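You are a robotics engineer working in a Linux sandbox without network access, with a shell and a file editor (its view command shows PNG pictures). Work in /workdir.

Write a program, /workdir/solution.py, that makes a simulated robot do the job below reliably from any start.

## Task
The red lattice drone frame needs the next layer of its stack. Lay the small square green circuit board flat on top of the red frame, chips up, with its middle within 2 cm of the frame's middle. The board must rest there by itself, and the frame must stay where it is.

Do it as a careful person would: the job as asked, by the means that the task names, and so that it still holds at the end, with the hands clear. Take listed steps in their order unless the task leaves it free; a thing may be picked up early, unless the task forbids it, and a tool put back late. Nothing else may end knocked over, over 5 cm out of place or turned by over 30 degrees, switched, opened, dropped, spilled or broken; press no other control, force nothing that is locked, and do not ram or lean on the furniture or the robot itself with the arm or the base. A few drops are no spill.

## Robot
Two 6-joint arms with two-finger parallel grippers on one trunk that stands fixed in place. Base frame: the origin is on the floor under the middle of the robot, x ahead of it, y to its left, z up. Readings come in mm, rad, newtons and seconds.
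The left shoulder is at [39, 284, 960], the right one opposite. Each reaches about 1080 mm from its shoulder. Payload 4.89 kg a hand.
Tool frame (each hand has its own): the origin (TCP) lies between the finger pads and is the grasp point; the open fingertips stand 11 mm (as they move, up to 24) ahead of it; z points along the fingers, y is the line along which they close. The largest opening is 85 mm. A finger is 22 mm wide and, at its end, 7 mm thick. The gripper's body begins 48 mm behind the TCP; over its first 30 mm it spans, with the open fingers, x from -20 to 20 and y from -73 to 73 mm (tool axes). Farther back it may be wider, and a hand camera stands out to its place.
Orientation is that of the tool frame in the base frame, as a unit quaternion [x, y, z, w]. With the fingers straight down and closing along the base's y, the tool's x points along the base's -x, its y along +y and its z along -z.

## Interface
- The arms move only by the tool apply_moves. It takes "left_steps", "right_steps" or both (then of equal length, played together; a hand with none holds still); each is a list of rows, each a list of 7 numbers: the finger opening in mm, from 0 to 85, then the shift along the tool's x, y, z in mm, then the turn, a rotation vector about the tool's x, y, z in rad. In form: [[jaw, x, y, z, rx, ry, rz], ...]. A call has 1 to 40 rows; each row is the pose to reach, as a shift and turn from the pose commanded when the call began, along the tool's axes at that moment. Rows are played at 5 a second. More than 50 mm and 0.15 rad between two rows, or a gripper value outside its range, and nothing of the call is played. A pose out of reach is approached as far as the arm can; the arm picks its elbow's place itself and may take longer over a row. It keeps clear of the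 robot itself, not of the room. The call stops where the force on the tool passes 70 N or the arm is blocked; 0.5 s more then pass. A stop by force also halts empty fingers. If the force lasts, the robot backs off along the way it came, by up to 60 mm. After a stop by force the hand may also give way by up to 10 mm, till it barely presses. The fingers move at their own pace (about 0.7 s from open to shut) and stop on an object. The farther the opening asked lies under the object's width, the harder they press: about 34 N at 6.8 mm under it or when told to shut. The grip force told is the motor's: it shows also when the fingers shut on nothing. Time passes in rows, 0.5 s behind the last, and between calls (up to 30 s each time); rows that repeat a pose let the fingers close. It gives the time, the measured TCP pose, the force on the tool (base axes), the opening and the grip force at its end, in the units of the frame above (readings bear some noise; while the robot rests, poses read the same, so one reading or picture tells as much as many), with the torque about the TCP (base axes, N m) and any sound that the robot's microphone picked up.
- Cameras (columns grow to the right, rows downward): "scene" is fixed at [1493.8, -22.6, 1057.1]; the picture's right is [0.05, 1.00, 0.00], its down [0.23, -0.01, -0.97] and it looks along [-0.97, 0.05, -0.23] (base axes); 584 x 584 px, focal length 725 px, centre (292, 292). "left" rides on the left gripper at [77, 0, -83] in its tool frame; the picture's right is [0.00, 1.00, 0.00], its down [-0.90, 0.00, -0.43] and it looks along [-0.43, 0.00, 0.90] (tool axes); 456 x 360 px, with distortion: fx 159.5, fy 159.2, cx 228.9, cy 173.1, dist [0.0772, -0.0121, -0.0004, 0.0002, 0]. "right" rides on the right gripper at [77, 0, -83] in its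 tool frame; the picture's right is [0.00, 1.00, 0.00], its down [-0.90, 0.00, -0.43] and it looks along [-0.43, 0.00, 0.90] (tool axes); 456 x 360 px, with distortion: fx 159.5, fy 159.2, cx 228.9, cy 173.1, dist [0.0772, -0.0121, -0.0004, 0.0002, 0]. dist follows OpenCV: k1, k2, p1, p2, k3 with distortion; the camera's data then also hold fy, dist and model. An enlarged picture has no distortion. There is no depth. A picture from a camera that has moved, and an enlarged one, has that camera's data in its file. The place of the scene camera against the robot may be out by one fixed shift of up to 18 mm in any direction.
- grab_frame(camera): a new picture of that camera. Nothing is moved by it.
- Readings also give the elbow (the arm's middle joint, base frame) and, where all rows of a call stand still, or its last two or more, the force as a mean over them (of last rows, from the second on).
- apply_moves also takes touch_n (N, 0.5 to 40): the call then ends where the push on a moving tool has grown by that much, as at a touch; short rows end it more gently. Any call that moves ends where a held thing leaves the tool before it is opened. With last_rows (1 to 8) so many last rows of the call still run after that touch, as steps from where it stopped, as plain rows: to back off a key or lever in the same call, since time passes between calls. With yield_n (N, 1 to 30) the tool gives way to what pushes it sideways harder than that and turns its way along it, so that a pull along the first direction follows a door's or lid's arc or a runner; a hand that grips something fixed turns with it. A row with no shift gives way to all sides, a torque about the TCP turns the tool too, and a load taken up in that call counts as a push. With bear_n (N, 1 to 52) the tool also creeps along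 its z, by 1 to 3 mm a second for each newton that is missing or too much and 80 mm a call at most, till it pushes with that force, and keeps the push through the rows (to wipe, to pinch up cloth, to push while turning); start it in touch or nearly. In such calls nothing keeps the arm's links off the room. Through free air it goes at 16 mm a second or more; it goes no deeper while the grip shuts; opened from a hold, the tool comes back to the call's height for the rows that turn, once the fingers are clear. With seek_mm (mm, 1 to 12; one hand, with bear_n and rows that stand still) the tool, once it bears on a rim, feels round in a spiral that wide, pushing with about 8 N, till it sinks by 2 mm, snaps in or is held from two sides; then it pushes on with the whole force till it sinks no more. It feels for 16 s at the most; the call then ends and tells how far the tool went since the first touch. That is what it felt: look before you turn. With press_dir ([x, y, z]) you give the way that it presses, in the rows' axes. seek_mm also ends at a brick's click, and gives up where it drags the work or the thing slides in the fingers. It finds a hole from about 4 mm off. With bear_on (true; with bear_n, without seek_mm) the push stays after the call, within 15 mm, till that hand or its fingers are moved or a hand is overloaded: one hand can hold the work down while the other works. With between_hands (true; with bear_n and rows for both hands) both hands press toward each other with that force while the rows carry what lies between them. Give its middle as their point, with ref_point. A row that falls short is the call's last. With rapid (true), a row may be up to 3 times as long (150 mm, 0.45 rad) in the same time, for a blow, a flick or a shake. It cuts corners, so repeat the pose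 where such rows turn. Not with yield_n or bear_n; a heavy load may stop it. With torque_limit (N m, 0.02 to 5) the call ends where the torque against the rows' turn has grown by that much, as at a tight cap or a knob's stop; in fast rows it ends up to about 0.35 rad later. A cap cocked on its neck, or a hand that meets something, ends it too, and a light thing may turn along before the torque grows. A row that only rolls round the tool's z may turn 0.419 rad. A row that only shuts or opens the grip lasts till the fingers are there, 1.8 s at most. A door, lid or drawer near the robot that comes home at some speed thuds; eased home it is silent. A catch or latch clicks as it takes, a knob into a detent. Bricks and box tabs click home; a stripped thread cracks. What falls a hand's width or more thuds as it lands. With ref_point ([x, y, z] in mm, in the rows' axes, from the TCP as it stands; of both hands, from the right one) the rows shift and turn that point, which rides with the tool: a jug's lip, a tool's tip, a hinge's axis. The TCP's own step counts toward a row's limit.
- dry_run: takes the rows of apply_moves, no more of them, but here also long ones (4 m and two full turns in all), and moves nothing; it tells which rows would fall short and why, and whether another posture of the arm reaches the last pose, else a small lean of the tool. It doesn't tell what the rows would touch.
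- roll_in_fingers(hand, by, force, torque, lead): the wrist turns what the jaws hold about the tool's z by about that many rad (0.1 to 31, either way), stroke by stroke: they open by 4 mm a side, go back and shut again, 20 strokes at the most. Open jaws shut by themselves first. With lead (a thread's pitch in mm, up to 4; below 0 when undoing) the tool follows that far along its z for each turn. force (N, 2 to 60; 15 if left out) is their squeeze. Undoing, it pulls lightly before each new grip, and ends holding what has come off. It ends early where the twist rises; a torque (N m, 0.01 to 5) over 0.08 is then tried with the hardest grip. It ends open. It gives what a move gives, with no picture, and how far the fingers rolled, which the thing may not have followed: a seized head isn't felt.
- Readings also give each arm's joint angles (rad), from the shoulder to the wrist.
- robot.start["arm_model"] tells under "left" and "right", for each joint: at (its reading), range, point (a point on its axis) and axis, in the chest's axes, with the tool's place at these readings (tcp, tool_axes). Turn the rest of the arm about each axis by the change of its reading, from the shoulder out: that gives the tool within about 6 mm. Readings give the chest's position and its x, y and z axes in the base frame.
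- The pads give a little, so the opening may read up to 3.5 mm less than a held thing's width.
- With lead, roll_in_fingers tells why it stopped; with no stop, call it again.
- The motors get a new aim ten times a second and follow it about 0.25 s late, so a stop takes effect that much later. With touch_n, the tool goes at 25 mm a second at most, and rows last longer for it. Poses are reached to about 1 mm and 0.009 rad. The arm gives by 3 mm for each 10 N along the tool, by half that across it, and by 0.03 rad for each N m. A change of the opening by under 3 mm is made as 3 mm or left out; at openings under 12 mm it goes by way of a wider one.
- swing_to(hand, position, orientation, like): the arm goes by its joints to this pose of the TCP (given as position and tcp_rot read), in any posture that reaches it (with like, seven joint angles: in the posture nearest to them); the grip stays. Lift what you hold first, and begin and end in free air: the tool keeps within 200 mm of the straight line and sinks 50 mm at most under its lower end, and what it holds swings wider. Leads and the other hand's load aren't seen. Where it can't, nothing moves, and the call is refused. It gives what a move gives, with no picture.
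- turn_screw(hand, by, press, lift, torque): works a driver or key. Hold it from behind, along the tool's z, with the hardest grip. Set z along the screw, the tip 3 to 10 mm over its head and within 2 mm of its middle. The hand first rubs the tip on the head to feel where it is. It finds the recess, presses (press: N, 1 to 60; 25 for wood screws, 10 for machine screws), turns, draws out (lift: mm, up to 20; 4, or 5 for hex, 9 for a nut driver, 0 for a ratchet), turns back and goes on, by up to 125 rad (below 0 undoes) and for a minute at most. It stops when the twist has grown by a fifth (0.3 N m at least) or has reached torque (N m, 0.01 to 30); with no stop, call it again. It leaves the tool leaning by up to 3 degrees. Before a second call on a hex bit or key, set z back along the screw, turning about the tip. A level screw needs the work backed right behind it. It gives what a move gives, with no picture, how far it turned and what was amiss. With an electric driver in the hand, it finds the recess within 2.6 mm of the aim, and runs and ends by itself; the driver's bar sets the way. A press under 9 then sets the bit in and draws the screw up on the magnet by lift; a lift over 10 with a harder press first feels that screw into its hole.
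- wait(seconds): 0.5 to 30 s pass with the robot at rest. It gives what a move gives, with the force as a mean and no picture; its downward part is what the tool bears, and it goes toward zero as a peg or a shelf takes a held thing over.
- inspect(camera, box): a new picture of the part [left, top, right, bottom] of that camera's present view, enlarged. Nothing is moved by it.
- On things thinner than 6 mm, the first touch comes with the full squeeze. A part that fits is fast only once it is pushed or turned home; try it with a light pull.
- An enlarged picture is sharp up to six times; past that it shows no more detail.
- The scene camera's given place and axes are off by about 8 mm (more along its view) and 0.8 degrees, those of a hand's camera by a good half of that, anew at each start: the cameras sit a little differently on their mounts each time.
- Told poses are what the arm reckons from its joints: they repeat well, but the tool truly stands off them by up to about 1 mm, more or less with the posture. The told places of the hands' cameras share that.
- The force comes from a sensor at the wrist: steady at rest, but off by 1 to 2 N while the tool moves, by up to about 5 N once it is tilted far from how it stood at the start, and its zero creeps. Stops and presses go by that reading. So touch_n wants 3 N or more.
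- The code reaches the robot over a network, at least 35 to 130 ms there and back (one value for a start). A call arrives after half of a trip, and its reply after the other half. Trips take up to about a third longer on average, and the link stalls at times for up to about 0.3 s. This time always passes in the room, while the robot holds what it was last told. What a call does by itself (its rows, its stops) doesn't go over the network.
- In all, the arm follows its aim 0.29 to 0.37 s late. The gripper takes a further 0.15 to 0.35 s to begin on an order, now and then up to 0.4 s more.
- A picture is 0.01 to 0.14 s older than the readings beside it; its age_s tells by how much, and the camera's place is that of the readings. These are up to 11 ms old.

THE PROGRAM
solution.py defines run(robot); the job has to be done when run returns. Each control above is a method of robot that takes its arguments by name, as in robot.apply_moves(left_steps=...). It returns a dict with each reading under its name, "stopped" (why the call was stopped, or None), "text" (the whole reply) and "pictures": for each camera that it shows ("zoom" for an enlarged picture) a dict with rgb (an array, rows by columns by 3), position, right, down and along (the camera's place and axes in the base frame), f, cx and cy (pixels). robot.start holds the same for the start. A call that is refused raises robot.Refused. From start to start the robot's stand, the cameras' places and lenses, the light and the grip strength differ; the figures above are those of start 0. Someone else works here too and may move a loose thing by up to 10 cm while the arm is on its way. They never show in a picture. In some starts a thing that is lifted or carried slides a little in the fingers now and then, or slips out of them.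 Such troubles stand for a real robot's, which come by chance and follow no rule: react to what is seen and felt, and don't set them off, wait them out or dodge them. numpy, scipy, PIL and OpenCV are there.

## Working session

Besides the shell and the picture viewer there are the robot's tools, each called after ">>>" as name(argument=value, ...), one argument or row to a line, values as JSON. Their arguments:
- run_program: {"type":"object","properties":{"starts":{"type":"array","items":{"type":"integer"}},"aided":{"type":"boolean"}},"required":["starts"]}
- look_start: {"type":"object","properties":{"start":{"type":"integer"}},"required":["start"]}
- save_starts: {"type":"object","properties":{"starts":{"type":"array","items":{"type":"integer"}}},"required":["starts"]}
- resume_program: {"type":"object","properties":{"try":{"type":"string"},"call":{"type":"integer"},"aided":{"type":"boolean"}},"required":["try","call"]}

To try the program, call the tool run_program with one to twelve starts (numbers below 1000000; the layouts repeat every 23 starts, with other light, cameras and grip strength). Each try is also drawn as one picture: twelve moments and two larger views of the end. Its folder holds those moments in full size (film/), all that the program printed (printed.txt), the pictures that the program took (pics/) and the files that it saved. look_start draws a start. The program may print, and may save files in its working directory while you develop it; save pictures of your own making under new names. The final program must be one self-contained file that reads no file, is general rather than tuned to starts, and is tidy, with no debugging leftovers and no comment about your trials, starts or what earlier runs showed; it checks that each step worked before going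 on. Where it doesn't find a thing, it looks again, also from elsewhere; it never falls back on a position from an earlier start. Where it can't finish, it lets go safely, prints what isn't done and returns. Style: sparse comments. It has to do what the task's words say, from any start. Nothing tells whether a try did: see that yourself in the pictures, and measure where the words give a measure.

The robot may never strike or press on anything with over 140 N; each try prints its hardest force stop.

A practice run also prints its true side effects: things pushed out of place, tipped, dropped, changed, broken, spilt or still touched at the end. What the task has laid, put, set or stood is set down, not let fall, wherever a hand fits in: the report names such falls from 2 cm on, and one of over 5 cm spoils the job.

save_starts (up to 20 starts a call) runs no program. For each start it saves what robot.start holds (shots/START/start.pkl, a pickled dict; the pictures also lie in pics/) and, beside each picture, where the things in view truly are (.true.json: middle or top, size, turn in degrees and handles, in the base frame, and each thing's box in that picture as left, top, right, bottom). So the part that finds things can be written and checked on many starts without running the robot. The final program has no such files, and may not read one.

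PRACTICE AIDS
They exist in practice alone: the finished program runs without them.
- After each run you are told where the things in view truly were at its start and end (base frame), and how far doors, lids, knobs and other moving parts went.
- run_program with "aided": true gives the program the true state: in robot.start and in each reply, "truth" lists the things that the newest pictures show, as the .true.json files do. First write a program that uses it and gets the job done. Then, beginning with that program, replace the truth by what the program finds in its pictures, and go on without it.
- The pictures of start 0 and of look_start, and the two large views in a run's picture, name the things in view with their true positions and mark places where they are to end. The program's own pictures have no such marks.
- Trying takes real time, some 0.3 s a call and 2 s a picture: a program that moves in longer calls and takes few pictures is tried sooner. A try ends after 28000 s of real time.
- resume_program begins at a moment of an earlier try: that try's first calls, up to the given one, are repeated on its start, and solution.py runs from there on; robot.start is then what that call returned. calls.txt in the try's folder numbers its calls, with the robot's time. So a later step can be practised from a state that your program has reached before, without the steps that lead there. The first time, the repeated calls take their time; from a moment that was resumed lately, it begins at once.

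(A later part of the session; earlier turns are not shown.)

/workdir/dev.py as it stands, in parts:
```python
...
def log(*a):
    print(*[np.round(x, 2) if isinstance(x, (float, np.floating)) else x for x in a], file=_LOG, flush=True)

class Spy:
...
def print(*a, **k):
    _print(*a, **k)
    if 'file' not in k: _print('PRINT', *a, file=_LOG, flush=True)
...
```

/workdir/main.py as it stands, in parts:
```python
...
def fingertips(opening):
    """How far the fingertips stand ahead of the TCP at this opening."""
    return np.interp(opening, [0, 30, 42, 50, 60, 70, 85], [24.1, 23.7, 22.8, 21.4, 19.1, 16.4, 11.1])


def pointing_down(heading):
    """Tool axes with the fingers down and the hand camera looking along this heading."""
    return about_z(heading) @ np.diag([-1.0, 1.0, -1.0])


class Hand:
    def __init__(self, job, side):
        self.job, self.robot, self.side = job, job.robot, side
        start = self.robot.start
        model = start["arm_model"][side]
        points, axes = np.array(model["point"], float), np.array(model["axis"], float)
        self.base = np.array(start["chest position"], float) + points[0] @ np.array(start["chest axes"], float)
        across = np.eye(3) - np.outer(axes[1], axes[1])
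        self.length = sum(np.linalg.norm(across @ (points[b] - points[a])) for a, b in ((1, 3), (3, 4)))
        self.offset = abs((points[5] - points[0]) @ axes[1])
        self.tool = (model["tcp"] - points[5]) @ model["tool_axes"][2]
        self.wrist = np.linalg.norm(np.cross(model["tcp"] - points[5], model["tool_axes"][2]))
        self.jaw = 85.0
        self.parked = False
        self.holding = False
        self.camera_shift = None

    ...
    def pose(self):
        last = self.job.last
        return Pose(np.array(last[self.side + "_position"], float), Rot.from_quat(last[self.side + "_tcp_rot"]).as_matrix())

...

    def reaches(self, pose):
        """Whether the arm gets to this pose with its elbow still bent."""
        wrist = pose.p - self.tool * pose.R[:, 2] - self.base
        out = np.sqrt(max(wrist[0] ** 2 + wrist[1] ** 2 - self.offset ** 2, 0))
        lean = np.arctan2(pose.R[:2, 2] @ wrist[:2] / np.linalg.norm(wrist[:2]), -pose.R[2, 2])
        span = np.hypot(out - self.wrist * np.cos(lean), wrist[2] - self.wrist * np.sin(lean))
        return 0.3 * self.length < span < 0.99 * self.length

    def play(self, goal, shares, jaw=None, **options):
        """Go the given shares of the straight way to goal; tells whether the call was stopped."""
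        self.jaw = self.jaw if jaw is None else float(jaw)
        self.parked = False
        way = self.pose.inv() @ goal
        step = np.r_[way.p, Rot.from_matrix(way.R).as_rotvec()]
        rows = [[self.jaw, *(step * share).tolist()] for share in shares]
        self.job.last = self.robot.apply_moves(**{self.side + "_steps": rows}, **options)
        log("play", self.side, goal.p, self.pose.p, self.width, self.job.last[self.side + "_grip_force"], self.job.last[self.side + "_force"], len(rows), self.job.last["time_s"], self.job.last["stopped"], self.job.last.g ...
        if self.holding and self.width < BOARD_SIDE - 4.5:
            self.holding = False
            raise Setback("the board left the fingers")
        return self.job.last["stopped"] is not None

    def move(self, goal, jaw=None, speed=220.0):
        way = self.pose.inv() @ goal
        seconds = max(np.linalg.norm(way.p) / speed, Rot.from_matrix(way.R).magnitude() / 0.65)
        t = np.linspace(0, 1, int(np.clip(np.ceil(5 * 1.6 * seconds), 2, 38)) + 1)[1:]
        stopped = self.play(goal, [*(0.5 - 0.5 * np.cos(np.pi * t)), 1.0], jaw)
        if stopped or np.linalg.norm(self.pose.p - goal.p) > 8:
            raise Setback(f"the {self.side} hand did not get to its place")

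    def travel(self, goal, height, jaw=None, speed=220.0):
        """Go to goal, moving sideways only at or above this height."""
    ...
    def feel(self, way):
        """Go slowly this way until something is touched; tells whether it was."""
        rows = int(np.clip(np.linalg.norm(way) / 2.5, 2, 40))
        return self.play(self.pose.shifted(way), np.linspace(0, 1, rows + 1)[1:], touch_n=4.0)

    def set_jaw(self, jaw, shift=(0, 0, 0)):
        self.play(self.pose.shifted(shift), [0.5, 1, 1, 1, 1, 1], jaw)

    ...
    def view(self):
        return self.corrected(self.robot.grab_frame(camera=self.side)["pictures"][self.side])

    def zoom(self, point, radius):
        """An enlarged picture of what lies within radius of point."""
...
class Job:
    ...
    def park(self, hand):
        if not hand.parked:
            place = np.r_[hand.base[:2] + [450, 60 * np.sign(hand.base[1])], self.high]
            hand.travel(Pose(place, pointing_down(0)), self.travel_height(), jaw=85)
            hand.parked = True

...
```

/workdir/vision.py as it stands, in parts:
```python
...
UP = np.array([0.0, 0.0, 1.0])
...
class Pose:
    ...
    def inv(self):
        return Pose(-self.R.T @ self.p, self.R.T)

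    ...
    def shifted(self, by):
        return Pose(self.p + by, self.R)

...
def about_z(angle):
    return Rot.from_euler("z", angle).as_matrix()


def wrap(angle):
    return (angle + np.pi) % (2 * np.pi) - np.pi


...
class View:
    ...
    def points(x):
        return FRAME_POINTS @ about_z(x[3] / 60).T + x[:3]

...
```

```bash
cd /workdir && ls runs/008_start13/pics | grep png | tr '\n' ' '; python - <<'EOF'
import json,glob
f=sorted(glob.glob('shots/0/pics/*true.json'))
seen={}
import itertools
for g in glob.glob('shots/*/pics/*true.json'):
    n=int(g.split('/')[1])
    if n not in (0,3,6,9,12): continue
    d=json.load(open(g))
    for t in (d if isinstance(d,list) else d.get('things',d)):
        seen[t['name']]=t
for k,t in seen.items():
    print(k, t.get('centre'), t.get('size'), t.get('yaw'), t.get('foot_top_z'))
EOF
```

```text
000_left.png 000_right.png 000_scene.png 001_scene.png 006_left.png 007_zoom.png 008_scene.png 010_left.png 011_zoom.png 015_right.png 016_zoom.png 017_right.png 021_zoom.png 025_zoom.png 027_zoom.png 028_zoom.png 037_left.png 038_zoom.png 042_right.png 043_zoom.png 044_right.png 048_zoom.png 052_zoom.png 054_zoom.png 055_zoom.png 063_left.png 064_zoom.png 065_left.png 069_zoom.png 071_zoom.png 075_zoom.png 077_zoom.png 078_zoom.png 085_left.png 086_zoom.png 087_left.png 089_left.png 090_zoom.png 091_left.png 093_left.png 094_zoom.png 095_left.png 097_left.png 098_zoom.png 099_left.png 102_left.png 103_zoom.png 104_left.png 106_left.png 107_zoom.png 108_left.png 110_left.png 111_zoom.png 112_left.png speed controller board [820.0, -200.0, 753.0] [42.0, 42.0, 6.0] 0.0 [750.0, 756.0]
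red printed frame [875.0, 121.0, 769.0] [161.0, 170.0, 41.0] 0.0 [749.0, 790.0]
black case lid [653.0, -191.0, 761.0] None None None
rolled wrist strap [702.0, -99.0, 762.0] [23.0, 23.0, 16.0] -6.0 [754.0, 770.0]
propeller nut [907.0, -209.0, 787.0] [9.0, 8.0, 7.0] 0.0 [784.0, 791.0]
clockwise green propeller [917.0, -204.0, 780.0] [102.0, 123.0, 7.0] 0.0 [777.0, 784.0]
rear right motor [907.0, -209.0, 772.0] None None None
black case [675.0, -55.0, 766.0] [184.0, 133.0, 32.0] -6.0 [750.0, 782.0]
lens hood [704.0, -46.0, 765.0] [63.0, 63.0, 22.0] -6.0 [754.0, 776.0]
olive printed frame [824.0, -78.0, 762.0] [126.0, 158.0, 28.0] 0.0 [745.0, 779.0]
rear right ducted propeller [846.0, 281.0, 780.0] None None None
hex driver [535.0, 221.0, 759.0] [152.0, 20.0, 17.0] 92.0 [750.0, 767.0]
rear left ducted propeller [847.0, 360.0, 780.0] None None None
nut tray [525.0, 370.0, 758.0] [85.0, 70.0, 16.0] 0.0 [750.0, 766.0]
ducted mini drone [869.0, 320.0, 783.0] [119.0, 132.0, 41.0] -1.0 [762.0, 803.0]
grey case zip [782.0, 235.0, 771.0] None None None
grey case [853.0, 328.0, 767.0] [215.0, 175.0, 33.0] 1.0 [750.0, 783.0]
front right ducted propeller [901.0, 281.0, 780.0] None None None
front left ducted propeller [901.0, 359.0, 780.0] None None None
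failed print [771.0, 120.0, 757.0] [42.0, 36.0, 14.0] 0.0 [750.0, 765.0]
nut driver [500.0, 202.0, 759.0] [155.0, 20.0, 17.0] 86.0 [750.0, 767.0]
mini drone power button [905.0, 320.0, 794.0] None None None
kitchen scale [570.0, 495.0, 759.0] [130.0, 160.0, 18.0] -90.0 [750.0, 768.0]
kitchen scale tare button [508.0, 453.0, 769.0] None None None
black case zip [627.0, 21.0, 770.0] None None None
record button [735.0, 24.0, 771.0] None None None
action camera [732.0, 34.0, 762.0] [58.0, 36.0, 25.0] -20.0 [750.0, 775.0]
```

View /workdir/runs/008_start13/film.png

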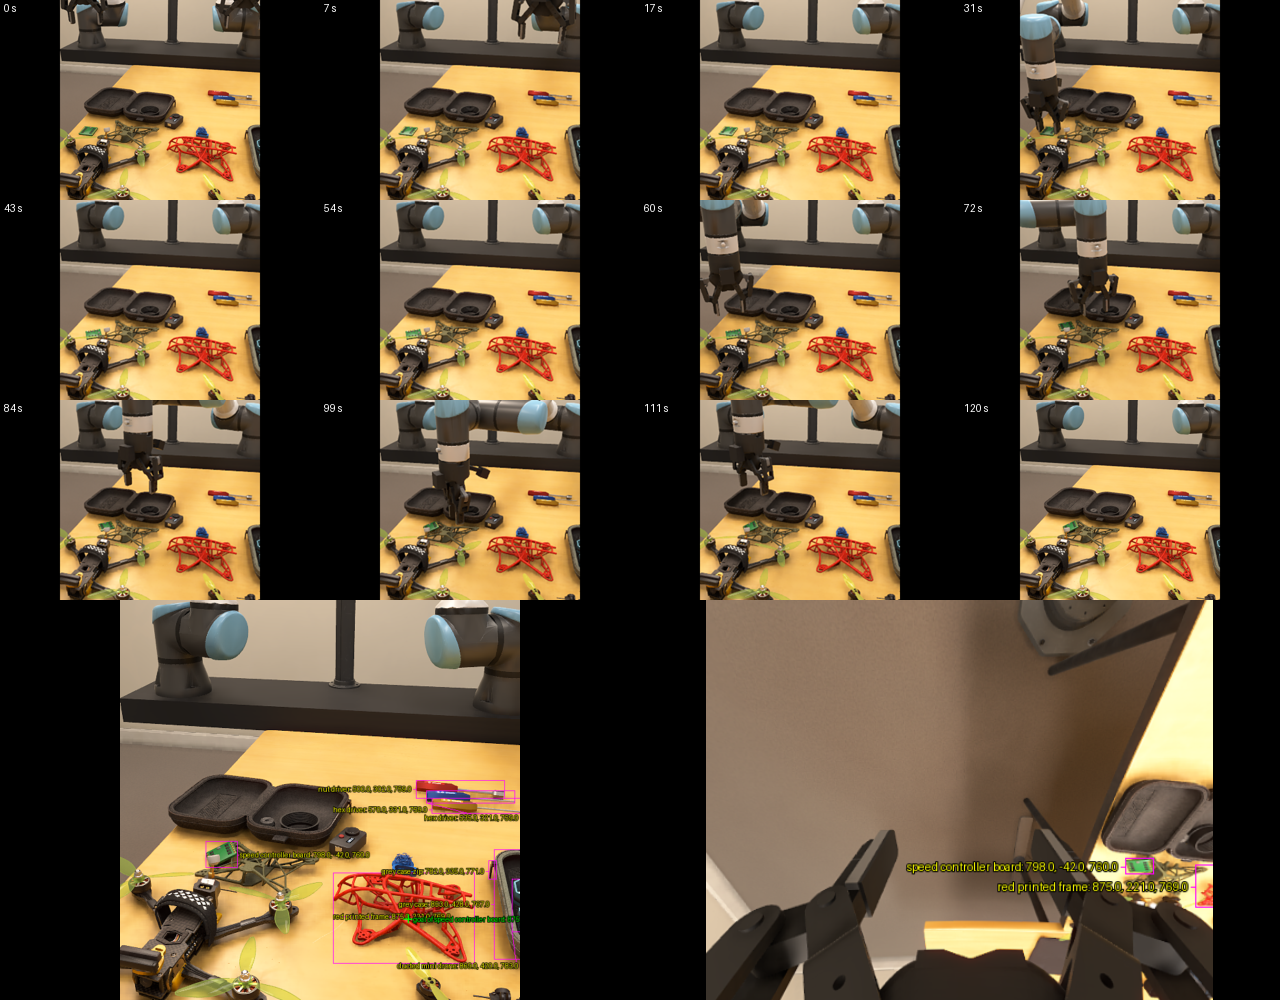

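```bash
cd /workdir && python - <<'EOF'
import cv2,numpy as np
d='runs/008_start13/pics/'
a=[cv2.imread(d+n) for n in ('015_right.png','085_left.png')]
z=[cv2.resize(cv2.imread(d+n),(456,456)) for n in ('086_zoom.png',)]
z.append(cv2.resize(cv2.imread(sorted(__import__('glob').glob('runs/008_start10/pics/*zoom.png'))[-1]),(456,456)))
cv2.imwrite('my/slip_land.png',np.vstack([np.hstack(a),np.hstack(z)]))
EOF
```

```text
(no output)
```

View /workdir/my/slip_land.png

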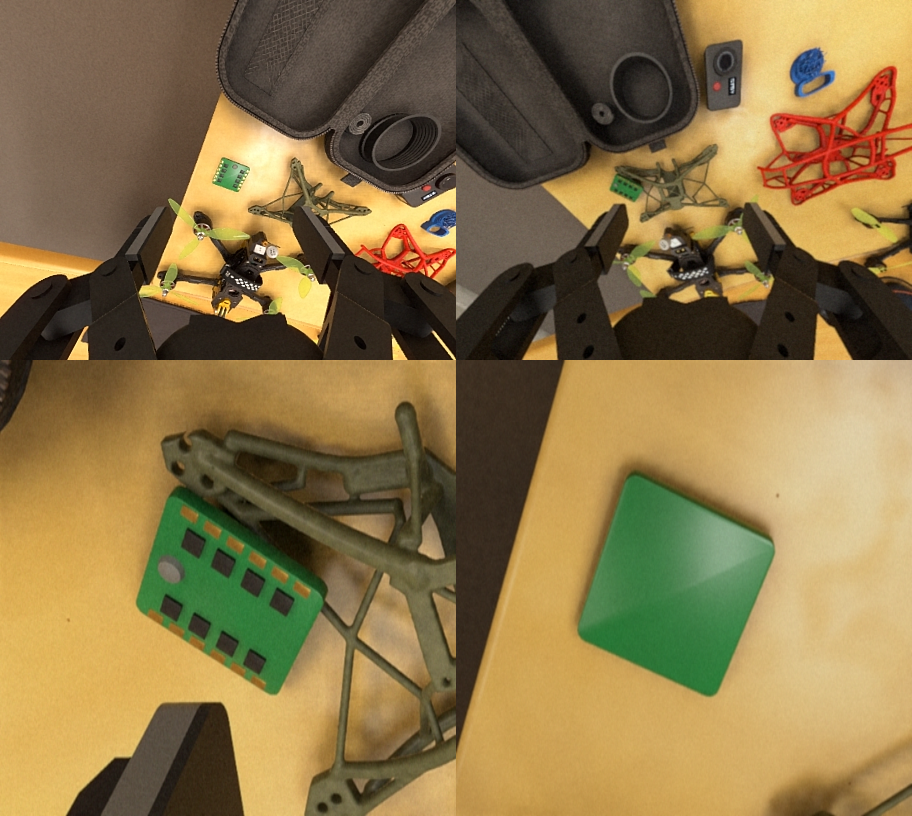

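```bash
cd /workdir && cp solution.py dev_solution_v1.py && cat > exp.py <<'EOF'

def run(robot):
    spy = Spy(robot)
    job = Job(spy); job.bench = 749.5
    h = job.hands[1]
    t = [t for t in robot.start['truth'] if t['name'].startswith('speed')][0]
    b = np.array(t['centre'], float); b[2] = 750
    R = pointing_down(np.pi / 2)
    h.move(Pose(b + [0, 0, 90], R), jaw=60)
    h.view()
    h.move(Pose(b + [0, 0, 25], R))
    h.feel(np.array([0, 0, -12.]))
    h.set_jaw(35, np.array([0, 0, 3.3]))
    h.move(h.pose.shifted([0, -44, 0.5]), speed=40)
    h.set_jaw(60)
    h.move(h.pose.shifted([0, 0, 20]))
    h.view()
    h.move(h.pose.shifted([0, -20, 0]))
    h.feel(np.array([0, 0, -34.]))
    h.view()
    h.set_jaw(35)
    h.move(h.pose.shifted([0, 0, 25]), speed=60)
    h.move(h.pose.shifted([0, 60, 0]), speed=60)
    h.move(h.pose.shifted([0, 0, 45]), speed=100)
    for k in range(10):
        h.view()
        h.move(h.pose.shifted([0, 250 * (-1) ** k, 0]), speed=160)
        if h.width < 38: break
EOF
cat vision.py main.py dev.py exp.py > solution.py
```

```text
(no output)
```

>>> run_program(
  starts=[13,10],
  aided=true,
)

```text
start 13: the program crashed; ended at 33 s after 18 calls; force stops 0; side effects: esc board is still touched; picture: runs/009_start13/film.png
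truly, at the start (base frame, mm): speed controller board middle [820.0, -100.0, 753.0], turned 0.0 degrees; red printed frame middle [875.0, 221.0, 769.0], turned 0.0 degrees; hex driver middle [570.0, 331.0, 759.0], turned 88.0 degrees; hex driver middle [535.0, 321.0, 759.0], turned 92.0 degrees; nut driver middle [500.0, 302.0, 759.0], turned 86.0 degrees; black case lid middle [653.0, -91.0, 761.0], turned to 180.0 degrees (shut 0.0, open 180.0); nut tray middle [525.0, 470.0, 758.0], turned 0.0 degrees; black case zip middle [627.0, 121.0, 770.0], slid to 0.0 (shut 0.0, open 98.0); grey case zip middle [782.0, 335.0, 771.0], slid to -0.0 (shut 0.0, open 143.0); rolled wrist strap middle [702.0, 1.0, 762.0], turned -6.0 degrees; failed print middle [771.0, 220.0, 757.0], turned 0.0 degrees; black case middle [675.0, 45.0, 766.0], turned -6.0 degrees; kitchen scale tare button middle [508.0, 553.0, 769.0], slid to -0.0 (shut 0.0, open 2.0); record button middle [735.0, 124.0, 771.0], slid to -0.0 (shut 0.0, open 2.0); action camera middle [732.0, 134.0, 762.0], turned -20.0 degrees; lens hood middle [704.0, 54.0, 765.0], turned -6.0 degrees
truly, at the end (base frame, mm): speed controller board middle [818.0, 123.0, 811.0], turned -1.0 degrees; red printed frame middle [875.0, 221.0, 769.0], turned 0.0 degrees; record button middle [735.0, 124.0, 771.0], slid to -0.0 (shut 0.0, open 2.0); olive printed frame middle [824.0, 22.0, 762.0], turned 0.0 degrees; propeller nut middle [921.0, 81.0, 787.0], turned 0.0 degrees; anticlockwise green propeller middle [928.0, 68.0, 780.0], turned 0.0 degrees; action camera middle [732.0, 134.0, 762.0], turned -20.0 degrees; rear left motor middle [921.0, 81.0, 772.0], turned to 0.0 degrees (shut 0.0, open 360.0); lens hood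 middle [704.0, 54.0, 765.0], turned -6.0 degrees; failed print middle [771.0, 220.0, 757.0], turned 0.0 degrees; rolled wrist strap middle [702.0, 1.0, 762.0], turned -6.0 degrees; black case middle [675.0, 45.0, 766.0], turned -6.0 degrees; black case zip middle [627.0, 121.0, 770.0], slid to 0.0 (shut 0.0, open 98.0); large quadcopter middle [973.0, -18.0, 780.0], turned -3.0 degrees; propeller nut middle [907.0, -109.0, 787.0], turned 0.0 degrees; clockwise green propeller middle [917.0, -104.0, 780.0], turned 0.0 degrees
truly, parts that move: black case lid turns from 0 (shut) to 180 (open) degrees: 180 at the start, 180 to 180 on the way, 180 at the end; black case zip slides from 0 (shut) to 98 (open) mm: 0 at the start, 0 to 0 on the way, 0 at the end; grey case zip slides from 0 (shut) to 143 (open) mm: -0 at the start, -0 to -0 on the way, -0 at the end; kitchen scale tare button slides from 0 (shut) to 2 (open) mm: -0 at the start, -0 to -0 on the way, -0 at the end; record button slides from 0 (shut) to 2 (open) mm: -0 at the start, -0 to -0 on the way, -0 at the end; rear right motor turns from 0 (shut) to 360 (open) degrees: 0 at the start, 0 to 0.2 on the way, 0.2 at the end; rear left motor turns from 0 (shut) to 360 (open) degrees: -0 at the start, -0 to -0 on the way, 0 at the end; front right motor turns from 0 (shut) to 360 (open) degrees: 0 at the start, 0 to 0 on the way, 0 at the end
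Traceback (most recent call last):
  File "solution.py", line 766, in run
    h.move(h.pose.shifted([0, 250 * (-1) ** k, 0]), speed=160)
    ~~~~~~^^^^^^^^^^^^^^^^^^^^^^^^^^^^^^^^^^^^^^^^^^^^^^^^^^^^
  File "solution.py", line 349, in move
    raise Setback(f"the {self.side} hand did not get to its place")
<run_path>.Setback: the right hand did not get to its place

start 10: the program crashed; ended at 33 s after 18 calls; force stops 0; side effects: esc board is still touched; picture: runs/009_start10/film.png
truly, at the start (base frame, mm): speed controller board middle [820.0, -100.0, 753.0], turned 0.0 degrees; red printed frame middle [875.0, 221.0, 769.0], turned 0.0 degrees; grey case zip middle [782.0, 335.0, 771.0], slid to -0.0 (shut 0.0, open 143.0); hex driver middle [570.0, 331.0, 759.0], turned 88.0 degrees; black case lid middle [653.0, -91.0, 761.0], turned to 180.0 degrees (shut 0.0, open 180.0); hex driver middle [535.0, 321.0, 759.0], turned 92.0 degrees; rear right ducted propeller middle [846.0, 381.0, 780.0], turned to 0.0 degrees (shut 0.0, open 360.0); failed print middle [771.0, 220.0, 757.0], turned 0.0 degrees; nut driver middle [500.0, 302.0, 759.0], turned 86.0 degrees; rear left ducted propeller middle [847.0, 460.0, 780.0], turned to 0.0 degrees (shut 0.0, open 360.0); black case zip middle [627.0, 121.0, 770.0], slid to 0.0 (shut 0.0, open 98.0); record button middle [735.0, 124.0, 771.0], slid to -0.0 (shut 0.0, open 2.0); ducted mini drone middle [869.0, 420.0, 783.0], turned -1.0 degrees; action camera middle [732.0, 134.0, 762.0], turned -20.0 degrees; nut tray middle [525.0, 470.0, 758.0], turned 0.0 degrees; grey case middle [853.0, 428.0, 767.0], turned 1.0 degrees
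truly, at the end (base frame, mm): speed controller board middle [819.0, 123.0, 822.0], turned 0.0 degrees; red printed frame middle [875.0, 221.0, 769.0], turned 0.0 degrees; record button middle [735.0, 124.0, 771.0], slid to -0.0 (shut 0.0, open 2.0); olive printed frame middle [824.0, 22.0, 762.0], turned 0.0 degrees; propeller nut middle [921.0, 81.0, 787.0], turned 0.0 degrees; anticlockwise green propeller middle [928.0, 68.0, 780.0], turned 0.0 degrees; action camera middle [732.0, 134.0, 762.0], turned -20.0 degrees; rear left motor middle [921.0, 81.0, 772.0], turned to 0.0 degrees (shut 0.0, open 360.0); lens hood middle [704.0, 54.0, 765.0], turned -6.0 degrees; failed print middle [771.0, 220.0, 757.0], turned 0.0 degrees; rolled wrist strap middle [702.0, 1.0, 762.0], turned -6.0 degrees; black case middle [675.0, 45.0, 766.0], turned -6.0 degrees; black case zip middle [627.0, 121.0, 770.0], slid to 0.0 (shut 0.0, open 98.0); large quadcopter middle [973.0, -18.0, 780.0], turned -3.0 degrees; propeller nut middle [907.0, -109.0, 787.0], turned 0.0 degrees; clockwise green propeller middle [917.0, -104.0, 780.0], turned 0.0 degrees
truly, parts that move: grey case zip slides from 0 (shut) to 143 (open) mm: -0 at the start, -0 to -0 on the way, -0 at the end; black case lid turns from 0 (shut) to 180 (open) degrees: 180 at the start, 180 to 180 on the way, 180 at the end; rear right ducted propeller turns from 0 (shut) to 360 (open) degrees: 0 at the start, 0 to 0 on the way, 0 at the end; rear left ducted propeller turns from 0 (shut) to 360 (open) degrees: 0 at the start, 0 to 0 on the way, 0 at the end; black case zip slides from 0 (shut) to 98 (open) mm: 0 at the start, 0 to 0 on the way, 0 at the end; record button slides from 0 (shut) to 2 (open) mm: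 -0 at the start, -0 to -0 on the way, -0 at the end; rear right motor turns from 0 (shut) to 360 (open) degrees: 0 at the start, 0 to 0.2 on the way, 0.2 at the end; rear left motor turns from 0 (shut) to 360 (open) degrees: -0 at the start, -0 to -0 on the way, 0 at the end
Traceback (most recent call last):
  File "solution.py", line 766, in run
    h.move(h.pose.shifted([0, 250 * (-1) ** k, 0]), speed=160)
    ~~~~~~^^^^^^^^^^^^^^^^^^^^^^^^^^^^^^^^^^^^^^^^^^^^^^^^^^^^
  File "solution.py", line 349, in move
    raise Setback(f"the {self.side} hand did not get to its place")
<run_path>.Setback: the right hand did not get to its place
```

```bash
cd /workdir && for s in 13 10; do cut -c1-150 runs/009_start$s/log.txt; echo; done
```

```text
    TRUTH speed [820.0, -100.0, 753.0] 0.0 0 [750.0, 756.0]
    TRUTH red p [875.0, 221.0, 769.0] 0.0 0 [749.0, 790.0]
play right [ 820. -100.  840.] [819.7 -99.4 839.6] 60.3 0.1 [-0.4, 0.4, 0.3] 21 4.9 None None
play right [ 820. -100.  775.] [ 820.2 -100.3  775.1] 60.3 0.2 [0.2, -0.1, 0.3] 4 6.4 None None
play right [ 820.2 -100.3  763.1] [ 820.5 -100.3  769.1] 60.3 0.3 [0.2, -0.4, 1.4] 4 7.9 stopped in row 4 (right hand): the force on the tool changed 
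play right [ 820.5 -100.3  772.4] [ 820.2 -100.2  772.5] 42.0 21.1 [0.0, 0.0, -0.1] 6 10.4 None None
    TRUTH speed [820.0, -144.0, 753.0] 0.0 0 [750.0, 756.0]
play right [ 820.2 -144.2  773. ] [ 820.5 -143.9  772.5] 42.0 21.4 [-0.1, 0.2, 0.0] 10 13.1 None None
play right [ 820.5 -143.9  772.5] [ 820.5 -143.9  772.5] 60.0 0.0 [-0.1, 0.5, 0.0] 6 15.3 None None
play right [ 820.5 -143.9  792.5] [ 820.5 -144.3  792.6] 60.0 0.1 [-0.2, 0.0, -0.1] 3 16.6 None None
play right [ 820.5 -164.3  792.6] [ 820.  -164.   792.6] 60.0 0.1 [0.2, 0.3, -0.6] 3 17.9 None None
play right [ 820.  -164.   758.6] [ 820.5 -164.6  762.1] 60.0 0.3 [-0.3, -0.3, 1.4] 13 21.2 stopped in row 13 (right hand): the force on the tool chan
play right [ 820.5 -164.6  762.1] [ 820.5 -164.6  762.2] 41.7 21.3 [-0.1, 0.2, 0.6] 6 23.8 None None
    TRUTH speed [820.0, -144.0, 778.0] 0.0 0 [775.0, 781.0]
play right [ 820.5 -164.6  787.2] [ 820.4 -164.5  787.3] 41.7 20.8 [0.3, 0.2, -0.6] 5 25.4 None None
    TRUTH speed [820.0, -83.0, 766.0] -1.0 27 [753.0, 780.0]
play right [ 820.4 -104.5  787.3] [ 819.9 -104.4  787.4] 42.0 19.5 [0.2, -0.2, 0.2] 9 28.5 None None
    TRUTH speed [821.0, -83.0, 811.0] -1.0 27 [798.0, 824.0]
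play right [ 819.9 -104.4  832.4] [ 820.8 -104.3  831.6] 42.0 19.8 [0.1, 0.0, -0.3] 5 30.2 None None
    TRUTH speed [818.0, 123.0, 811.0] -1.0 27 [798.0, 824.0]
    TEXT right hand out of reach, approached as far as the arm can: row 10 (row 10: joint 3 at its end (1 is at the shoulder); short by 12.0 mm and 0.
play right [820.8 145.7 831.6] [817.9 102.1 831.7] 42.0 20.1 [0.5, -0.3, -0.4] 14 32.9 None None

    TRUTH speed [820.0, -100.0, 753.0] 0.0 0 [750.0, 756.0]
    TRUTH red p [875.0, 221.0, 769.0] 0.0 0 [749.0, 790.0]
play right [ 820. -100.  840.] [ 819.9 -100.1  839.8] 60.5 0.0 [0.2, 0.8, 1.0] 21 4.9 None None
play right [ 820. -100.  775.] [ 820.1 -100.1  775.4] 60.5 0.1 [0.3, 0.0, 0.8] 4 6.5 None None
play right [ 820.1 -100.1  763.4] [ 820.6 -100.1  768.8] 60.5 0.4 [0.1, -0.1, 0.9] 4 8.1 stopped in row 4 (right hand): the force on the tool changed 
    TRUTH speed [821.0, -100.0, 753.0] 0.0 0 [750.0, 756.0]
play right [ 820.6 -100.1  772.1] [820.6 -99.8 772.4] 42.0 39.2 [0.2, -0.1, 0.1] 6 10.7 None None
    TRUTH speed [820.0, -144.0, 753.0] 0.0 0 [750.0, 756.0]
play right [ 820.6 -143.8  772.9] [ 820.3 -144.2  772.2] 42.0 39.5 [0.3, -0.1, -0.3] 10 13.4 None None
play right [ 820.3 -144.2  772.2] [ 820.3 -144.1  772.2] 60.8 0.1 [0.0, 0.1, -0.6] 6 15.7 None None
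play right [ 820.3 -144.1  792.2] [ 820.3 -143.8  792.4] 60.8 0.2 [0.2, 0.1, -0.8] 3 17.1 None None
play right [ 820.3 -163.8  792.4] [ 820.  -163.2  792.3] 60.8 0.2 [0.4, 0.5, 0.1] 3 18.4 None None
play right [ 820.  -163.2  758.3] [ 820.3 -163.9  762. ] 60.8 0.2 [0.6, 0.7, 0.8] 13 21.8 stopped in row 13 (right hand): the force on the tool change
play right [ 820.3 -163.9  762. ] [ 820.3 -163.9  762.1] 41.6 40.0 [0.2, 0.5, 0.6] 6 24.3 None None
    TRUTH speed [820.0, -144.0, 777.0] 0.0 0 [775.0, 780.0]
play right [ 820.3 -163.9  787.1] [ 820.1 -164.5  786.8] 41.6 40.2 [0.0, -0.2, -0.7] 5 26.1 None None
    TRUTH speed [820.0, -83.0, 778.0] 0.0 0 [775.0, 781.0]
play right [ 820.1 -104.5  786.8] [ 820.  -103.4  787.1] 41.6 39.8 [-0.1, -0.2, 0.1] 10 28.8 None None
    TRUTH speed [820.0, -83.0, 823.0] 0.0 0 [820.0, 826.0]
play right [ 820.  -103.4  832.1] [ 820.1 -103.4  832.2] 41.6 39.5 [0.2, 0.1, -0.4] 5 30.5 None None
    TRUTH speed [819.0, 123.0, 822.0] 0.0 1 [819.0, 825.0]
    TEXT right hand out of reach, approached as far as the arm can: row 10 (row 10: joint 3 at its end (1 is at the shoulder); short by 13.0 mm and 0.
play right [820.1 146.6 832.2] [818.7 102.9 831.2] 41.6 39.7 [0.0, -0.2, -0.4] 14 33.3 None None
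```

```bash
cd /workdir && python - <<'EOF'
s=open('main.py').read()
a=s.index('    def reaches(self, pose):'); b=s.index('    def play(')
s=s[:a]+'''    def reaches(self, pose):
        """Whether the arm gets to this pose with its elbow still bent."""
        wrist = pose.p - self.tool * pose.R[:, 2] - self.base
        out = np.sqrt(max(wrist[0] ** 2 + wrist[1] ** 2 - self.offset ** 2, 0))
        plane = np.arctan2(wrist[1], wrist[0]) - np.arctan2(self.offset, out)
        fingers = about_z(-plane) @ pose.R[:, 2]
        pitch = np.arctan2(fingers[0], -fingers[2])
        span = np.hypot(out - self.wrist * np.cos(pitch), wrist[2] - self.wrist * np.sin(pitch))
        return 0.3 * self.length < span < 0.985 * self.length

'''+s[b:]
s=s.replace("self.offset = abs((points[5] - points[0]) @ axes[1])","self.offset = (points[5] - points[0]) @ np.cross(UP, model[\"tcp\"] - points[5] - self.tool_dummy)")
open('/tmp/t/main_try.py','w').write(s)
EOF
cd /tmp/t && python - <<'EOF'
import pickle,numpy as np
s=pickle.load(open('/workdir/shots/0/start.pkl','rb'))
for side in ('left','right'):
    m=s['arm_model'][side]
    P=np.array(m['point']);A=np.array(m['axis'])
    print(side,m['at'],(P[5]-P[0])@A[1],A[1],A[0],P[5],m['range'])
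EOF
```

```text
left [0.15167, 0.0274, 0.0, 1.86506, 1.89194, 1.57097, 0.15149] -133.98061 [0.1511 0.9885 0.    ] [ 0.  0. -1.] [418.9 229.6 300.9] [[-2.96706, 2.96706], [-1.65806, 1.95477], [0.0, 0.0], [0.03491, 2.86234], [-1.15192, 4.76475], [-2.96706, 2.96706], [-3.05433, 3.05433]]
right [0.00489, -0.00559, 0.0, 1.89072, 1.88391, 1.57062, 0.00611] 133.98798000000002 [-0.0049  1.      0.    ] [0. 0. 1.] [ 429.8 -284.2  303.8] [[-2.96706, 2.96706], [-1.65806, 1.95477], [0.0, 0.0], [0.03491, 2.86234], [-1.15192, 4.76475], [-2.96706, 2.96706], [-3.05433, 3.05433]]
```

```bash
cd /workdir && python - <<'EOF'
s=open('main.py').read()
a=s.index('    def reaches(self, pose):'); b=s.index('    def play(')
s=s[:a]+'''    def reaches(self, pose):
        """Whether the arm gets to this pose with its elbow still bent."""
        wrist = pose.p - self.tool * pose.R[:, 2] - self.base
        out = np.sqrt(max(wrist[0] ** 2 + wrist[1] ** 2 - self.offset ** 2, 0))
        fingers = about_z(np.arctan2(self.offset, out) - np.arctan2(wrist[1], wrist[0])) @ pose.R[:, 2]
        pitch = np.arctan2(fingers[0], -fingers[2])
        span = np.hypot(out - self.wrist * np.cos(pitch), wrist[2] - self.wrist * np.sin(pitch))
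        return 0.3 * self.length < span < 0.99 * self.length

'''+s[b:]
s=s.replace("self.offset = abs((points[5] - points[0]) @ axes[1])","self.offset = (points[5] - points[0]) @ axes[1]")
open('main.py','w').write(s)
EOF
cat vision.py main.py dev.py > solution.py; cd /tmp/t && python - <<'EOF'
import sys,pickle,numpy as np
sys.path.insert(0,'/workdir')
import solution as S
from scipy.spatial.transform import Rotation as Rot
class R: pass
r=R(); r.start=pickle.load(open('/workdir/shots/0/start.pkl','rb'))
j=S.Job(r)
def need(h,p,head):
    for l in range(0,60):
        for sg in (1,-1):
            Rm=S.pointing_down(head)@Rot.from_euler('y',sg*l,degrees=True).as_matrix()
            tip=np.array(p,float)
            pose=S.Pose(tip-Rm@[ -sg*11*(l>0),0,23],Rm)
            if all(h.reaches(pose.shifted([0,0,dz])) for dz in (0,50)): return sg*l
for s in (0,50,100):
    print(s,'left board',[need(j.hands[0],(820,-200+s,750),np.radians(a)) for a in (0,-90)],'right seat',[need(j.hands[1],(870,123+s,790),np.radians(a)) for a in (45,)])
print([need(j.hands[0],(970,123,790),np.radians(a)) for a in (45,-45)])
print([need(j.hands[0],(960,80,790),np.radians(a)) for a in (0,-90)])
EOF
```

```text
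0 left board [-23, -28] right seat [-18]
50 left board [-13, -17] right seat [-25]
100 left board [-5, -6] right seat [-33]
[-29, -15]
[-16, -44]
```

```bash
cd /workdir && cat > exp.py <<'EOF'

def Ry(a): return Rot.from_euler('y', a, degrees=True).as_matrix()
def run(robot):
    spy = Spy(robot)
    job = Job(spy); job.bench = 749.5
    L, Rr = job.hands
    job.park(Rr)
    def board():
        c, yaw, tilt, ft = spy.seen['speed controller board']
        return np.array([c[0], c[1], 750.]), np.radians(yaw), tilt
    def grasp(h, b, head, lean, opening=56):
        R = pointing_down(head) @ Ry(lean)
        g = Pose(b - R @ [-np.sign(lean) * 11, 0, fingertips(opening)], R)
        h.travel(g.shifted(15 * UP), 860, jaw=opening)
        h.view()
        h.feel(-22 * UP)
        log('touch rel', h.pose.p - g.p)
        h.set_jaw(35, -(fingertips(42) - fingertips(opening) - 0.5) * R[:, 2])
        h.zoom(b, 48)
        return R
    b, yaw, tilt = board()
    R = grasp(L, b, 0, -23)
    L.move(L.pose.shifted(47 * UP), speed=100)
    L.view()
    grip = L.pose.inv() @ Pose(b + 47 * UP, np.eye(3))
    s = b[1] + 200
    goal = Pose(np.array([870, 123 + s, 790.]), about_z(np.pi / 4)) @ grip.inv()
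    L.move(goal.shifted(7 * UP), speed=160)
    L.view(); L.zoom(np.array([875, 121 + s, 750.]), 120)
    spot = np.array([470, -10 + s, 750.])
    goal = Pose(spot, about_z(-np.pi / 2)) @ grip.inv()
    L.move(goal.shifted(47 * UP), speed=160)
    L.move(goal.shifted(10 * UP)); L.feel(-16 * UP); L.set_jaw(56); L.move(L.pose.shifted(150 * UP)); L.view()
    for n in range(3):
        b, yaw, tilt = board()
        head = -np.pi / 2 + wrap(4 * (yaw + np.pi / 2)) / 4
        R = grasp(L, b, head, 62)
        grip = L.pose.inv() @ Pose(b, about_z(head))
        L.move(L.pose.shifted(35 * UP), speed=100)
        L.view()
        for a in (35, 70, 104):
            goal = Pose(spot + 35 * UP, about_z(head) @ Ry(-a)) @ grip.inv()
            L.move(goal)
            L.view()
        spy.grab_frame(camera='scene')
        L.feel(-22 * UP)
        L.set_jaw(56)
        L.view()
        L.move(L.pose.shifted(120 * UP))
        L.move(Pose(spot + 150 * UP, pointing_down(head)))
        L.view()
EOF
cat vision.py main.py dev.py exp.py > solution.py
```

```text
(no output)
```

>>> run_program(
  starts=[0],
  aided=true,
)

```text
start 0: the program ran to its end; ended at 121 s after 81 calls; force stops 0; side effects: none; picture: runs/010_start0/film.png
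truly, at the start (base frame, mm): speed controller board middle [820.0, -200.0, 753.0], turned 0.0 degrees; red printed frame middle [875.0, 121.0, 769.0], turned 0.0 degrees; hex driver middle [535.0, 221.0, 759.0], turned 92.0 degrees; nut driver middle [500.0, 202.0, 759.0], turned 86.0 degrees; hex driver middle [570.0, 231.0, 759.0], turned 88.0 degrees; black case lid middle [653.0, -191.0, 761.0], turned to 180.0 degrees (shut 0.0, open 180.0); nut tray middle [525.0, 370.0, 758.0], turned 0.0 degrees; black case zip middle [627.0, 21.0, 770.0], slid to 0.0 (shut 0.0, open 98.0); kitchen scale tare button middle [508.0, 453.0, 769.0], slid to -0.0 (shut 0.0, open 2.0); rolled wrist strap middle [702.0, -99.0, 762.0], turned -6.0 degrees; grey case zip middle [782.0, 235.0, 771.0], slid to -0.0 (shut 0.0, open 143.0); black case middle [675.0, -55.0, 766.0], turned -6.0 degrees; failed print middle [771.0, 120.0, 757.0], turned 0.0 degrees; record button middle [735.0, 24.0, 771.0], slid to -0.0 (shut 0.0, open 2.0); action camera middle [732.0, 34.0, 762.0], turned -20.0 degrees; kitchen scale middle [570.0, 495.0, 759.0], turned -90.0 degrees
truly, at the end (base frame, mm): speed controller board middle [468.0, 15.0, 752.0], turned 97.0 degrees; red printed frame middle [875.0, 121.0, 769.0], turned 0.0 degrees; black case zip middle [627.0, 21.0, 770.0], slid to 0.0 (shut 0.0, open 98.0); nut driver middle [500.0, 202.0, 759.0], turned 86.0 degrees; black case middle [675.0, -55.0, 766.0], turned -6.0 degrees; hex driver middle [535.0, 221.0, 759.0], turned 92.0 degrees; hex driver middle [570.0, 231.0, 759.0], turned 88.0 degrees; lens hood middle [704.0, -46.0, 765.0], turned -6.0 degrees; rolled wrist strap middle [702.0, -99.0, 762.0], turned -6.0 degrees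; black case lid middle [653.0, -191.0, 761.0], turned to 180.0 degrees (shut 0.0, open 180.0); record button middle [735.0, 24.0, 771.0], slid to -0.0 (shut 0.0, open 2.0); action camera middle [732.0, 34.0, 762.0], turned -20.0 degrees; failed print middle [771.0, 120.0, 757.0], turned 0.0 degrees; olive printed frame middle [824.0, -78.0, 762.0], turned 0.0 degrees; nut tray middle [525.0, 370.0, 758.0], turned 0.0 degrees; grey case zip middle [782.0, 235.0, 771.0], slid to -0.0 (shut 0.0, open 143.0)
truly, parts that move: black case lid turns from 0 (shut) to 180 (open) degrees: 180 at the start, 180 to 180 on the way, 180 at the end; black case zip slides from 0 (shut) to 98 (open) mm: 0 at the start, 0 to 0 on the way, 0 at the end; kitchen scale tare button slides from 0 (shut) to 2 (open) mm: -0 at the start, -0 to -0 on the way, -0 at the end; grey case zip slides from 0 (shut) to 143 (open) mm: -0 at the start, -0 to -0 on the way, -0 at the end; record button slides from 0 (shut) to 2 (open) mm: -0 at the start, -0 to -0 on the way, -0 at the end; rear right ducted propeller turns from 0 (shut) to 360 (open) degrees: 0 at the start, 0 to 0 on the way, 0 at the end; rear right motor turns from 0 (shut) to 360 (open) degrees: 0 at the start, 0 to 0 on the way, 0 at the end; rear left motor turns from 0 (shut) to 360 (open) degrees: -0 at the start, -0 to -0 on the way, -0 at the end
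```

```bash
cd /workdir && cut -c1-170 $(ls -d runs/* | tail -1)/log.txt
```

```text
    TRUTH speed [820.0, -200.0, 753.0] 0.0 0 [750.0, 756.0]
    TRUTH red p [875.0, 121.0, 769.0] 0.0 0 [749.0, 790.0]
play right [ 510.1 -479.9 1021.6] [ 510.4 -480.4 1021.1] 85.3 0.1 [0.0, 0.3, 0.0] 9 2.5 None None
play left [ 822.3 -200.   860. ] [ 821.6 -200.5  859.2] 56.4 0.1 [-0.5, 1.4, -0.7] 21 7.4 None None
play left [ 822.3 -200.   787.7] [ 822.7 -199.   788.6] 56.4 0.0 [0.0, 0.9, -0.3] 4 8.9 None None
play left [ 822.7 -199.   766.6] [ 822.3 -199.1  772.3] 56.4 0.2 [0.2, 1.2, 1.0] 8 11.4 stopped in row 8 (left hand): the force on the tool changed by as much as was aske
touch rel [-0.   0.9 -0.4]
    TRUTH speed [820.0, -199.0, 753.0] 0.0 0 [750.0, 756.0]
play left [ 821.4 -199.1  774.4] [ 822.4 -199.2  774.5] 42.0 25.9 [0.0, 1.8, -0.8] 6 13.3 None None
    TRUTH speed [819.0, -199.0, 800.0] 0.0 0 [797.0, 803.0]
play left [ 822.4 -199.2  821.5] [ 821.9 -199.6  821.3] 42.0 26.4 [-0.3, 1.2, -0.2] 5 15.1 None None
    TRUTH speed [819.0, -199.0, 800.0] 0.0 0 [797.0, 802.0]
    TRUTH speed [869.0, 123.0, 799.0] 45.0 0 [796.0, 802.0]
play left [871.1 124.6 821.3] [870.6 124.6 821.1] 42.0 25.9 [0.3, 1.8, 0.1] 18 19.5 None None
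    TRUTH speed [471.0, -8.0, 799.0] -90.0 0 [796.0, 802.0]
play left [470.4 -11.9 821.3] [470.6 -11.3 821. ] 42.0 25.7 [0.2, -1.5, -0.3] 31 26.6 None None
    TRUTH speed [471.0, -9.0, 763.0] -90.0 0 [760.0, 766.0]
play left [470.4 -11.9 784.3] [470.4 -11.7 784.9] 42.0 26.4 [0.2, -1.9, 0.2] 3 27.9 None None
    TRUTH speed [471.0, -9.0, 753.0] -90.0 0 [750.0, 756.0]
play left [470.4 -11.7 768.9] [470.8 -11.7 774.8] 42.0 26.5 [-0.7, -2.2, 0.4] 6 29.6 stopped in row 6 (left hand): the force on the tool changed by as much as was asked; 
play left [470.8 -11.7 774.8] [470.8 -11.7 774.8] 55.6 0.1 [-0.6, -2.3, 0.5] 6 31.9 None None
play left [470.8 -11.7 924.8] [470.1 -11.3 924.6] 55.6 0.0 [-0.9, -1.3, -0.2] 7 34.0 None None
play left [471.  -21.5 860. ] [471.1 -21.4 860.1] 55.6 0.2 [-1.6, 4.6, 1.3] 20 38.9 None None
play left [471.  -21.5 784.1] [471.3 -21.8 783.9] 55.6 0.1 [-1.8, 5.5, 1.8] 4 40.4 None None
play left [471.3 -21.8 761.9] [471.5 -21.7 769.2] 55.6 0.0 [-0.6, 5.1, 2.4] 8 42.6 stopped in row 8 (left hand): the force on the tool changed by as much as was asked; th
touch rel [ 0.5 -0.2  0.1]
    TRUTH speed [472.0, -10.0, 753.0] -90.0 0 [750.0, 756.0]
play left [471.5 -23.7 770.3] [471.3 -23.6 770.2] 42.0 26.6 [-1.1, 4.0, 1.5] 6 44.5 None None
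    TRUTH speed [472.0, -10.0, 788.0] -90.0 0 [785.0, 791.0]
play left [471.3 -23.6 805.2] [471.6 -23.8 804.9] 42.0 26.9 [-1.3, 4.1, 1.1] 4 46.1 None None
    TRUTH speed [470.0, -8.0, 788.0] -90.0 35 [774.0, 803.0]
play left [470.3 -10.4 809.9] [469.9  -9.9 810.5] 42.0 26.8 [-0.3, 2.3, 0.5] 9 48.7 None None
    TRUTH speed [470.0, -8.0, 786.0] -90.0 70 [766.0, 807.0]
play left [470.3   4.  805.6] [470.1   3.3 805.3] 42.0 27.0 [-0.6, -0.7, 0.6] 9 51.3 None None
    TRUTH speed [471.0, -7.0, 785.0] 91.0 104 [764.0, 806.0]
play left [470.3  13.1 794.3] [470.7  13.1 794.2] 42.0 26.6 [-0.6, -2.9, -0.5] 9 54.0 None None
    TRUTH speed [471.0, -7.0, 770.0] 91.0 104 [749.0, 791.0]
play left [470.7  13.1 772.2] [470.7  13.2 779.8] 42.0 26.5 [-0.6, -2.8, 0.7] 8 56.3 stopped in row 8 (left hand): the force on the tool changed by as much as was asked; 
    TRUTH speed [471.0, 14.0, 752.0] 93.0 176 [748.0, 756.0]
play left [470.7  13.2 779.8] [470.6  13.2 779.7] 56.0 0.1 [-0.7, -2.9, -0.2] 6 58.8 None None
play left [470.6  13.2 899.7] [470.5  13.3 898.9] 56.0 0.0 [-0.8, -2.7, -0.4] 6 60.9 None None
play left [470. -10. 900.] [469.9 -10.6 900.3] 56.0 0.0 [-0.1, -0.1, 0.4] 11 63.8 None None
play left [471.7   1.5 860. ] [471.8   1.9 859.9] 56.0 0.1 [-1.3, 4.4, 1.8] 15 67.6 None None
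play left [471.7   1.5 784.1] [471.2   1.7 784. ] 56.0 0.1 [-1.8, 4.4, 2.2] 4 69.2 None None
play left [471.2   1.7 762. ] [471.5   1.5 768.9] 56.0 0.1 [-1.6, 4.3, 2.8] 8 71.4 stopped in row 8 (left hand): the force on the tool changed by as much as was asked; th
touch rel [-0.2 -0.  -0.2]
    TRUTH speed [471.0, 12.0, 752.0] 93.0 176 [748.0, 756.0]
play left [471.6  -0.5 770. ] [471.9  -0.8 770.3] 42.0 26.9 [-1.5, 3.8, 1.9] 6 73.4 None None
    TRUTH speed [471.0, 13.0, 787.0] 93.0 176 [782.0, 791.0]
play left [471.9  -0.8 805.3] [471.8  -0.5 804.9] 42.0 27.1 [-1.9, 3.7, 1.2] 4 75.1 None None
    TRUTH speed [471.0, -10.0, 788.0] 93.0 141 [773.0, 804.0]
play left [470.2 -10.5 810.1] [470.6 -10.2 810.6] 42.0 26.6 [0.1, 1.4, 0.3] 9 77.7 None None
    TRUTH speed [470.0, -9.0, 787.0] 92.0 106 [766.0, 808.0]
play left [469.4   4.  805.9] [468.8   3.9 805.5] 42.0 26.2 [-0.3, -0.1, -0.2] 9 80.3 None None
    TRUTH speed [470.0, -7.0, 787.0] -86.0 72 [766.0, 808.0]
play left [468.9  13.3 794.5] [468.8  13.5 794.8] 42.0 26.7 [-1.2, -2.7, 0.6] 9 82.9 None None
    TRUTH speed [471.0, -8.0, 771.0] -86.0 72 [750.0, 792.0]
play left [468.8  13.5 772.8] [469.1  13.1 779.3] 42.0 26.4 [-0.5, -3.6, 0.2] 8 85.4 stopped in row 8 (left hand): the force on the tool changed by as much as was asked; 
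    TRUTH speed [470.0, 8.0, 753.0] -87.0 0 [750.0, 756.0]
play left [469.1  13.1 779.3] [469.   13.1 779.3] 56.0 0.1 [-0.6, -3.5, 0.2] 6 87.7 None None
play left [469.   13.1 899.3] [469.   13.3 899.1] 56.0 0.0 [-0.4, -2.6, 0.1] 6 89.7 None None
play left [470. -10. 900.] [470.  -10.1 899.9] 56.0 0.1 [0.0, 0.3, 0.1] 10 92.4 None None
play left [470.7  -4.5 860. ] [470.7  -5.3 860.3] 56.0 0.1 [-1.7, 4.6, 2.0] 15 96.2 None None
play left [470.7  -4.5 784.1] [470.8  -4.  783.9] 56.0 0.1 [-2.3, 5.1, 2.1] 4 97.7 None None
play left [470.8  -4.  761.9] [470.8  -4.  768.9] 56.0 0.1 [-1.8, 4.9, 3.1] 8 99.9 stopped in row 7 (left hand): the force on the tool changed by as much as was asked; th
touch rel [ 0.1  0.5 -0.2]
    TRUTH speed [471.0, 7.0, 753.0] -87.0 0 [750.0, 756.0]
play left [470.9  -6.  770. ] [471.3  -5.5 770.3] 42.0 27.2 [-2.0, 4.0, 2.3] 6 101.9 None None
    TRUTH speed [471.0, 7.0, 788.0] -87.0 0 [785.0, 791.0]
play left [471.3  -5.5 805.3] [471.1  -5.4 804.9] 42.0 26.0 [-1.9, 4.2, 1.2] 4 103.5 None None
    TRUTH speed [471.0, -10.0, 788.0] -87.0 35 [774.0, 803.0]
play left [470.6  -9.4 809.4] [470.8 -10.  809.8] 42.0 26.5 [0.1, 1.7, 0.9] 9 106.1 None None
    TRUTH speed [471.0, -9.0, 788.0] -87.0 35 [774.0, 803.0]
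    TRUTH speed [471.0, -7.0, 787.0] -88.0 70 [766.0, 808.0]
play left [469.8   4.5 804.7] [469.7   4.8 805. ] 42.0 26.4 [-1.3, -0.5, 0.3] 9 108.7 None None
    TRUTH speed [471.0, -7.0, 785.0] 94.0 104 [764.0, 806.0]
play left [469.4  13.  793.2] [469.3  13.1 793.1] 42.0 26.1 [-1.0, -2.5, 0.0] 9 111.3 None None
    TRUTH speed [471.0, -7.0, 770.0] 94.0 104 [749.0, 792.0]
play left [469.3  13.1 771.1] [469.5  13.1 778.2] 42.0 26.6 [-1.0, -2.8, 0.7] 8 113.6 stopped in row 8 (left hand): the force on the tool changed by as much as was asked;
    TRUTH speed [468.0, 15.0, 752.0] 97.0 176 [748.0, 756.0]
play left [469.5  13.1 778.2] [469.5  13.1 778.3] 56.0 0.1 [-1.3, -2.4, 0.7] 6 116.0 None None
play left [469.5  13.1 898.3] [469.4  13.  897.7] 56.0 0.0 [-1.1, -2.8, -0.6] 6 118.0 None None
play left [470. -10. 900.] [470.3  -9.9 900.8] 56.0 0.1 [-0.8, 1.0, 0.0] 10 120.7 None None
```

```bash
cd /workdir && ls runs/010_start0/pics | grep png | tr '\n' ' '; python - <<'EOF'
import cv2,numpy as np,glob
d='runs/010_start0/pics/'
fs=sorted(glob.glob(d+'*.png'))[3:]
ims=[cv2.resize(cv2.imread(f),(400,330)) for f in fs[:16]]
for im,f in zip(ims,fs): cv2.putText(im,f.split('/')[-1],(5,20),0,0.6,(255,0,0),2)
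cv2.imwrite('my/lean.png',np.vstack([np.hstack(ims[i:i+4]) for i in range(0,16,4)]))
EOF
```

```text
000_left.png 000_right.png 000_scene.png 005_left.png 009_zoom.png 011_left.png 014_left.png 015_zoom.png 023_left.png 027_left.png 031_zoom.png 033_left.png 035_left.png 038_left.png 040_left.png 041_scene.png 044_left.png 048_left.png 052_left.png 056_zoom.png 058_left.png 060_left.png 063_left.png 065_left.png 066_scene.png 069_left.png 073_left.png 077_left.png 081_zoom.png 083_left.png 085_left.png 088_left.png 090_left.png 091_scene.png 094_left.png 098_left.png 
```

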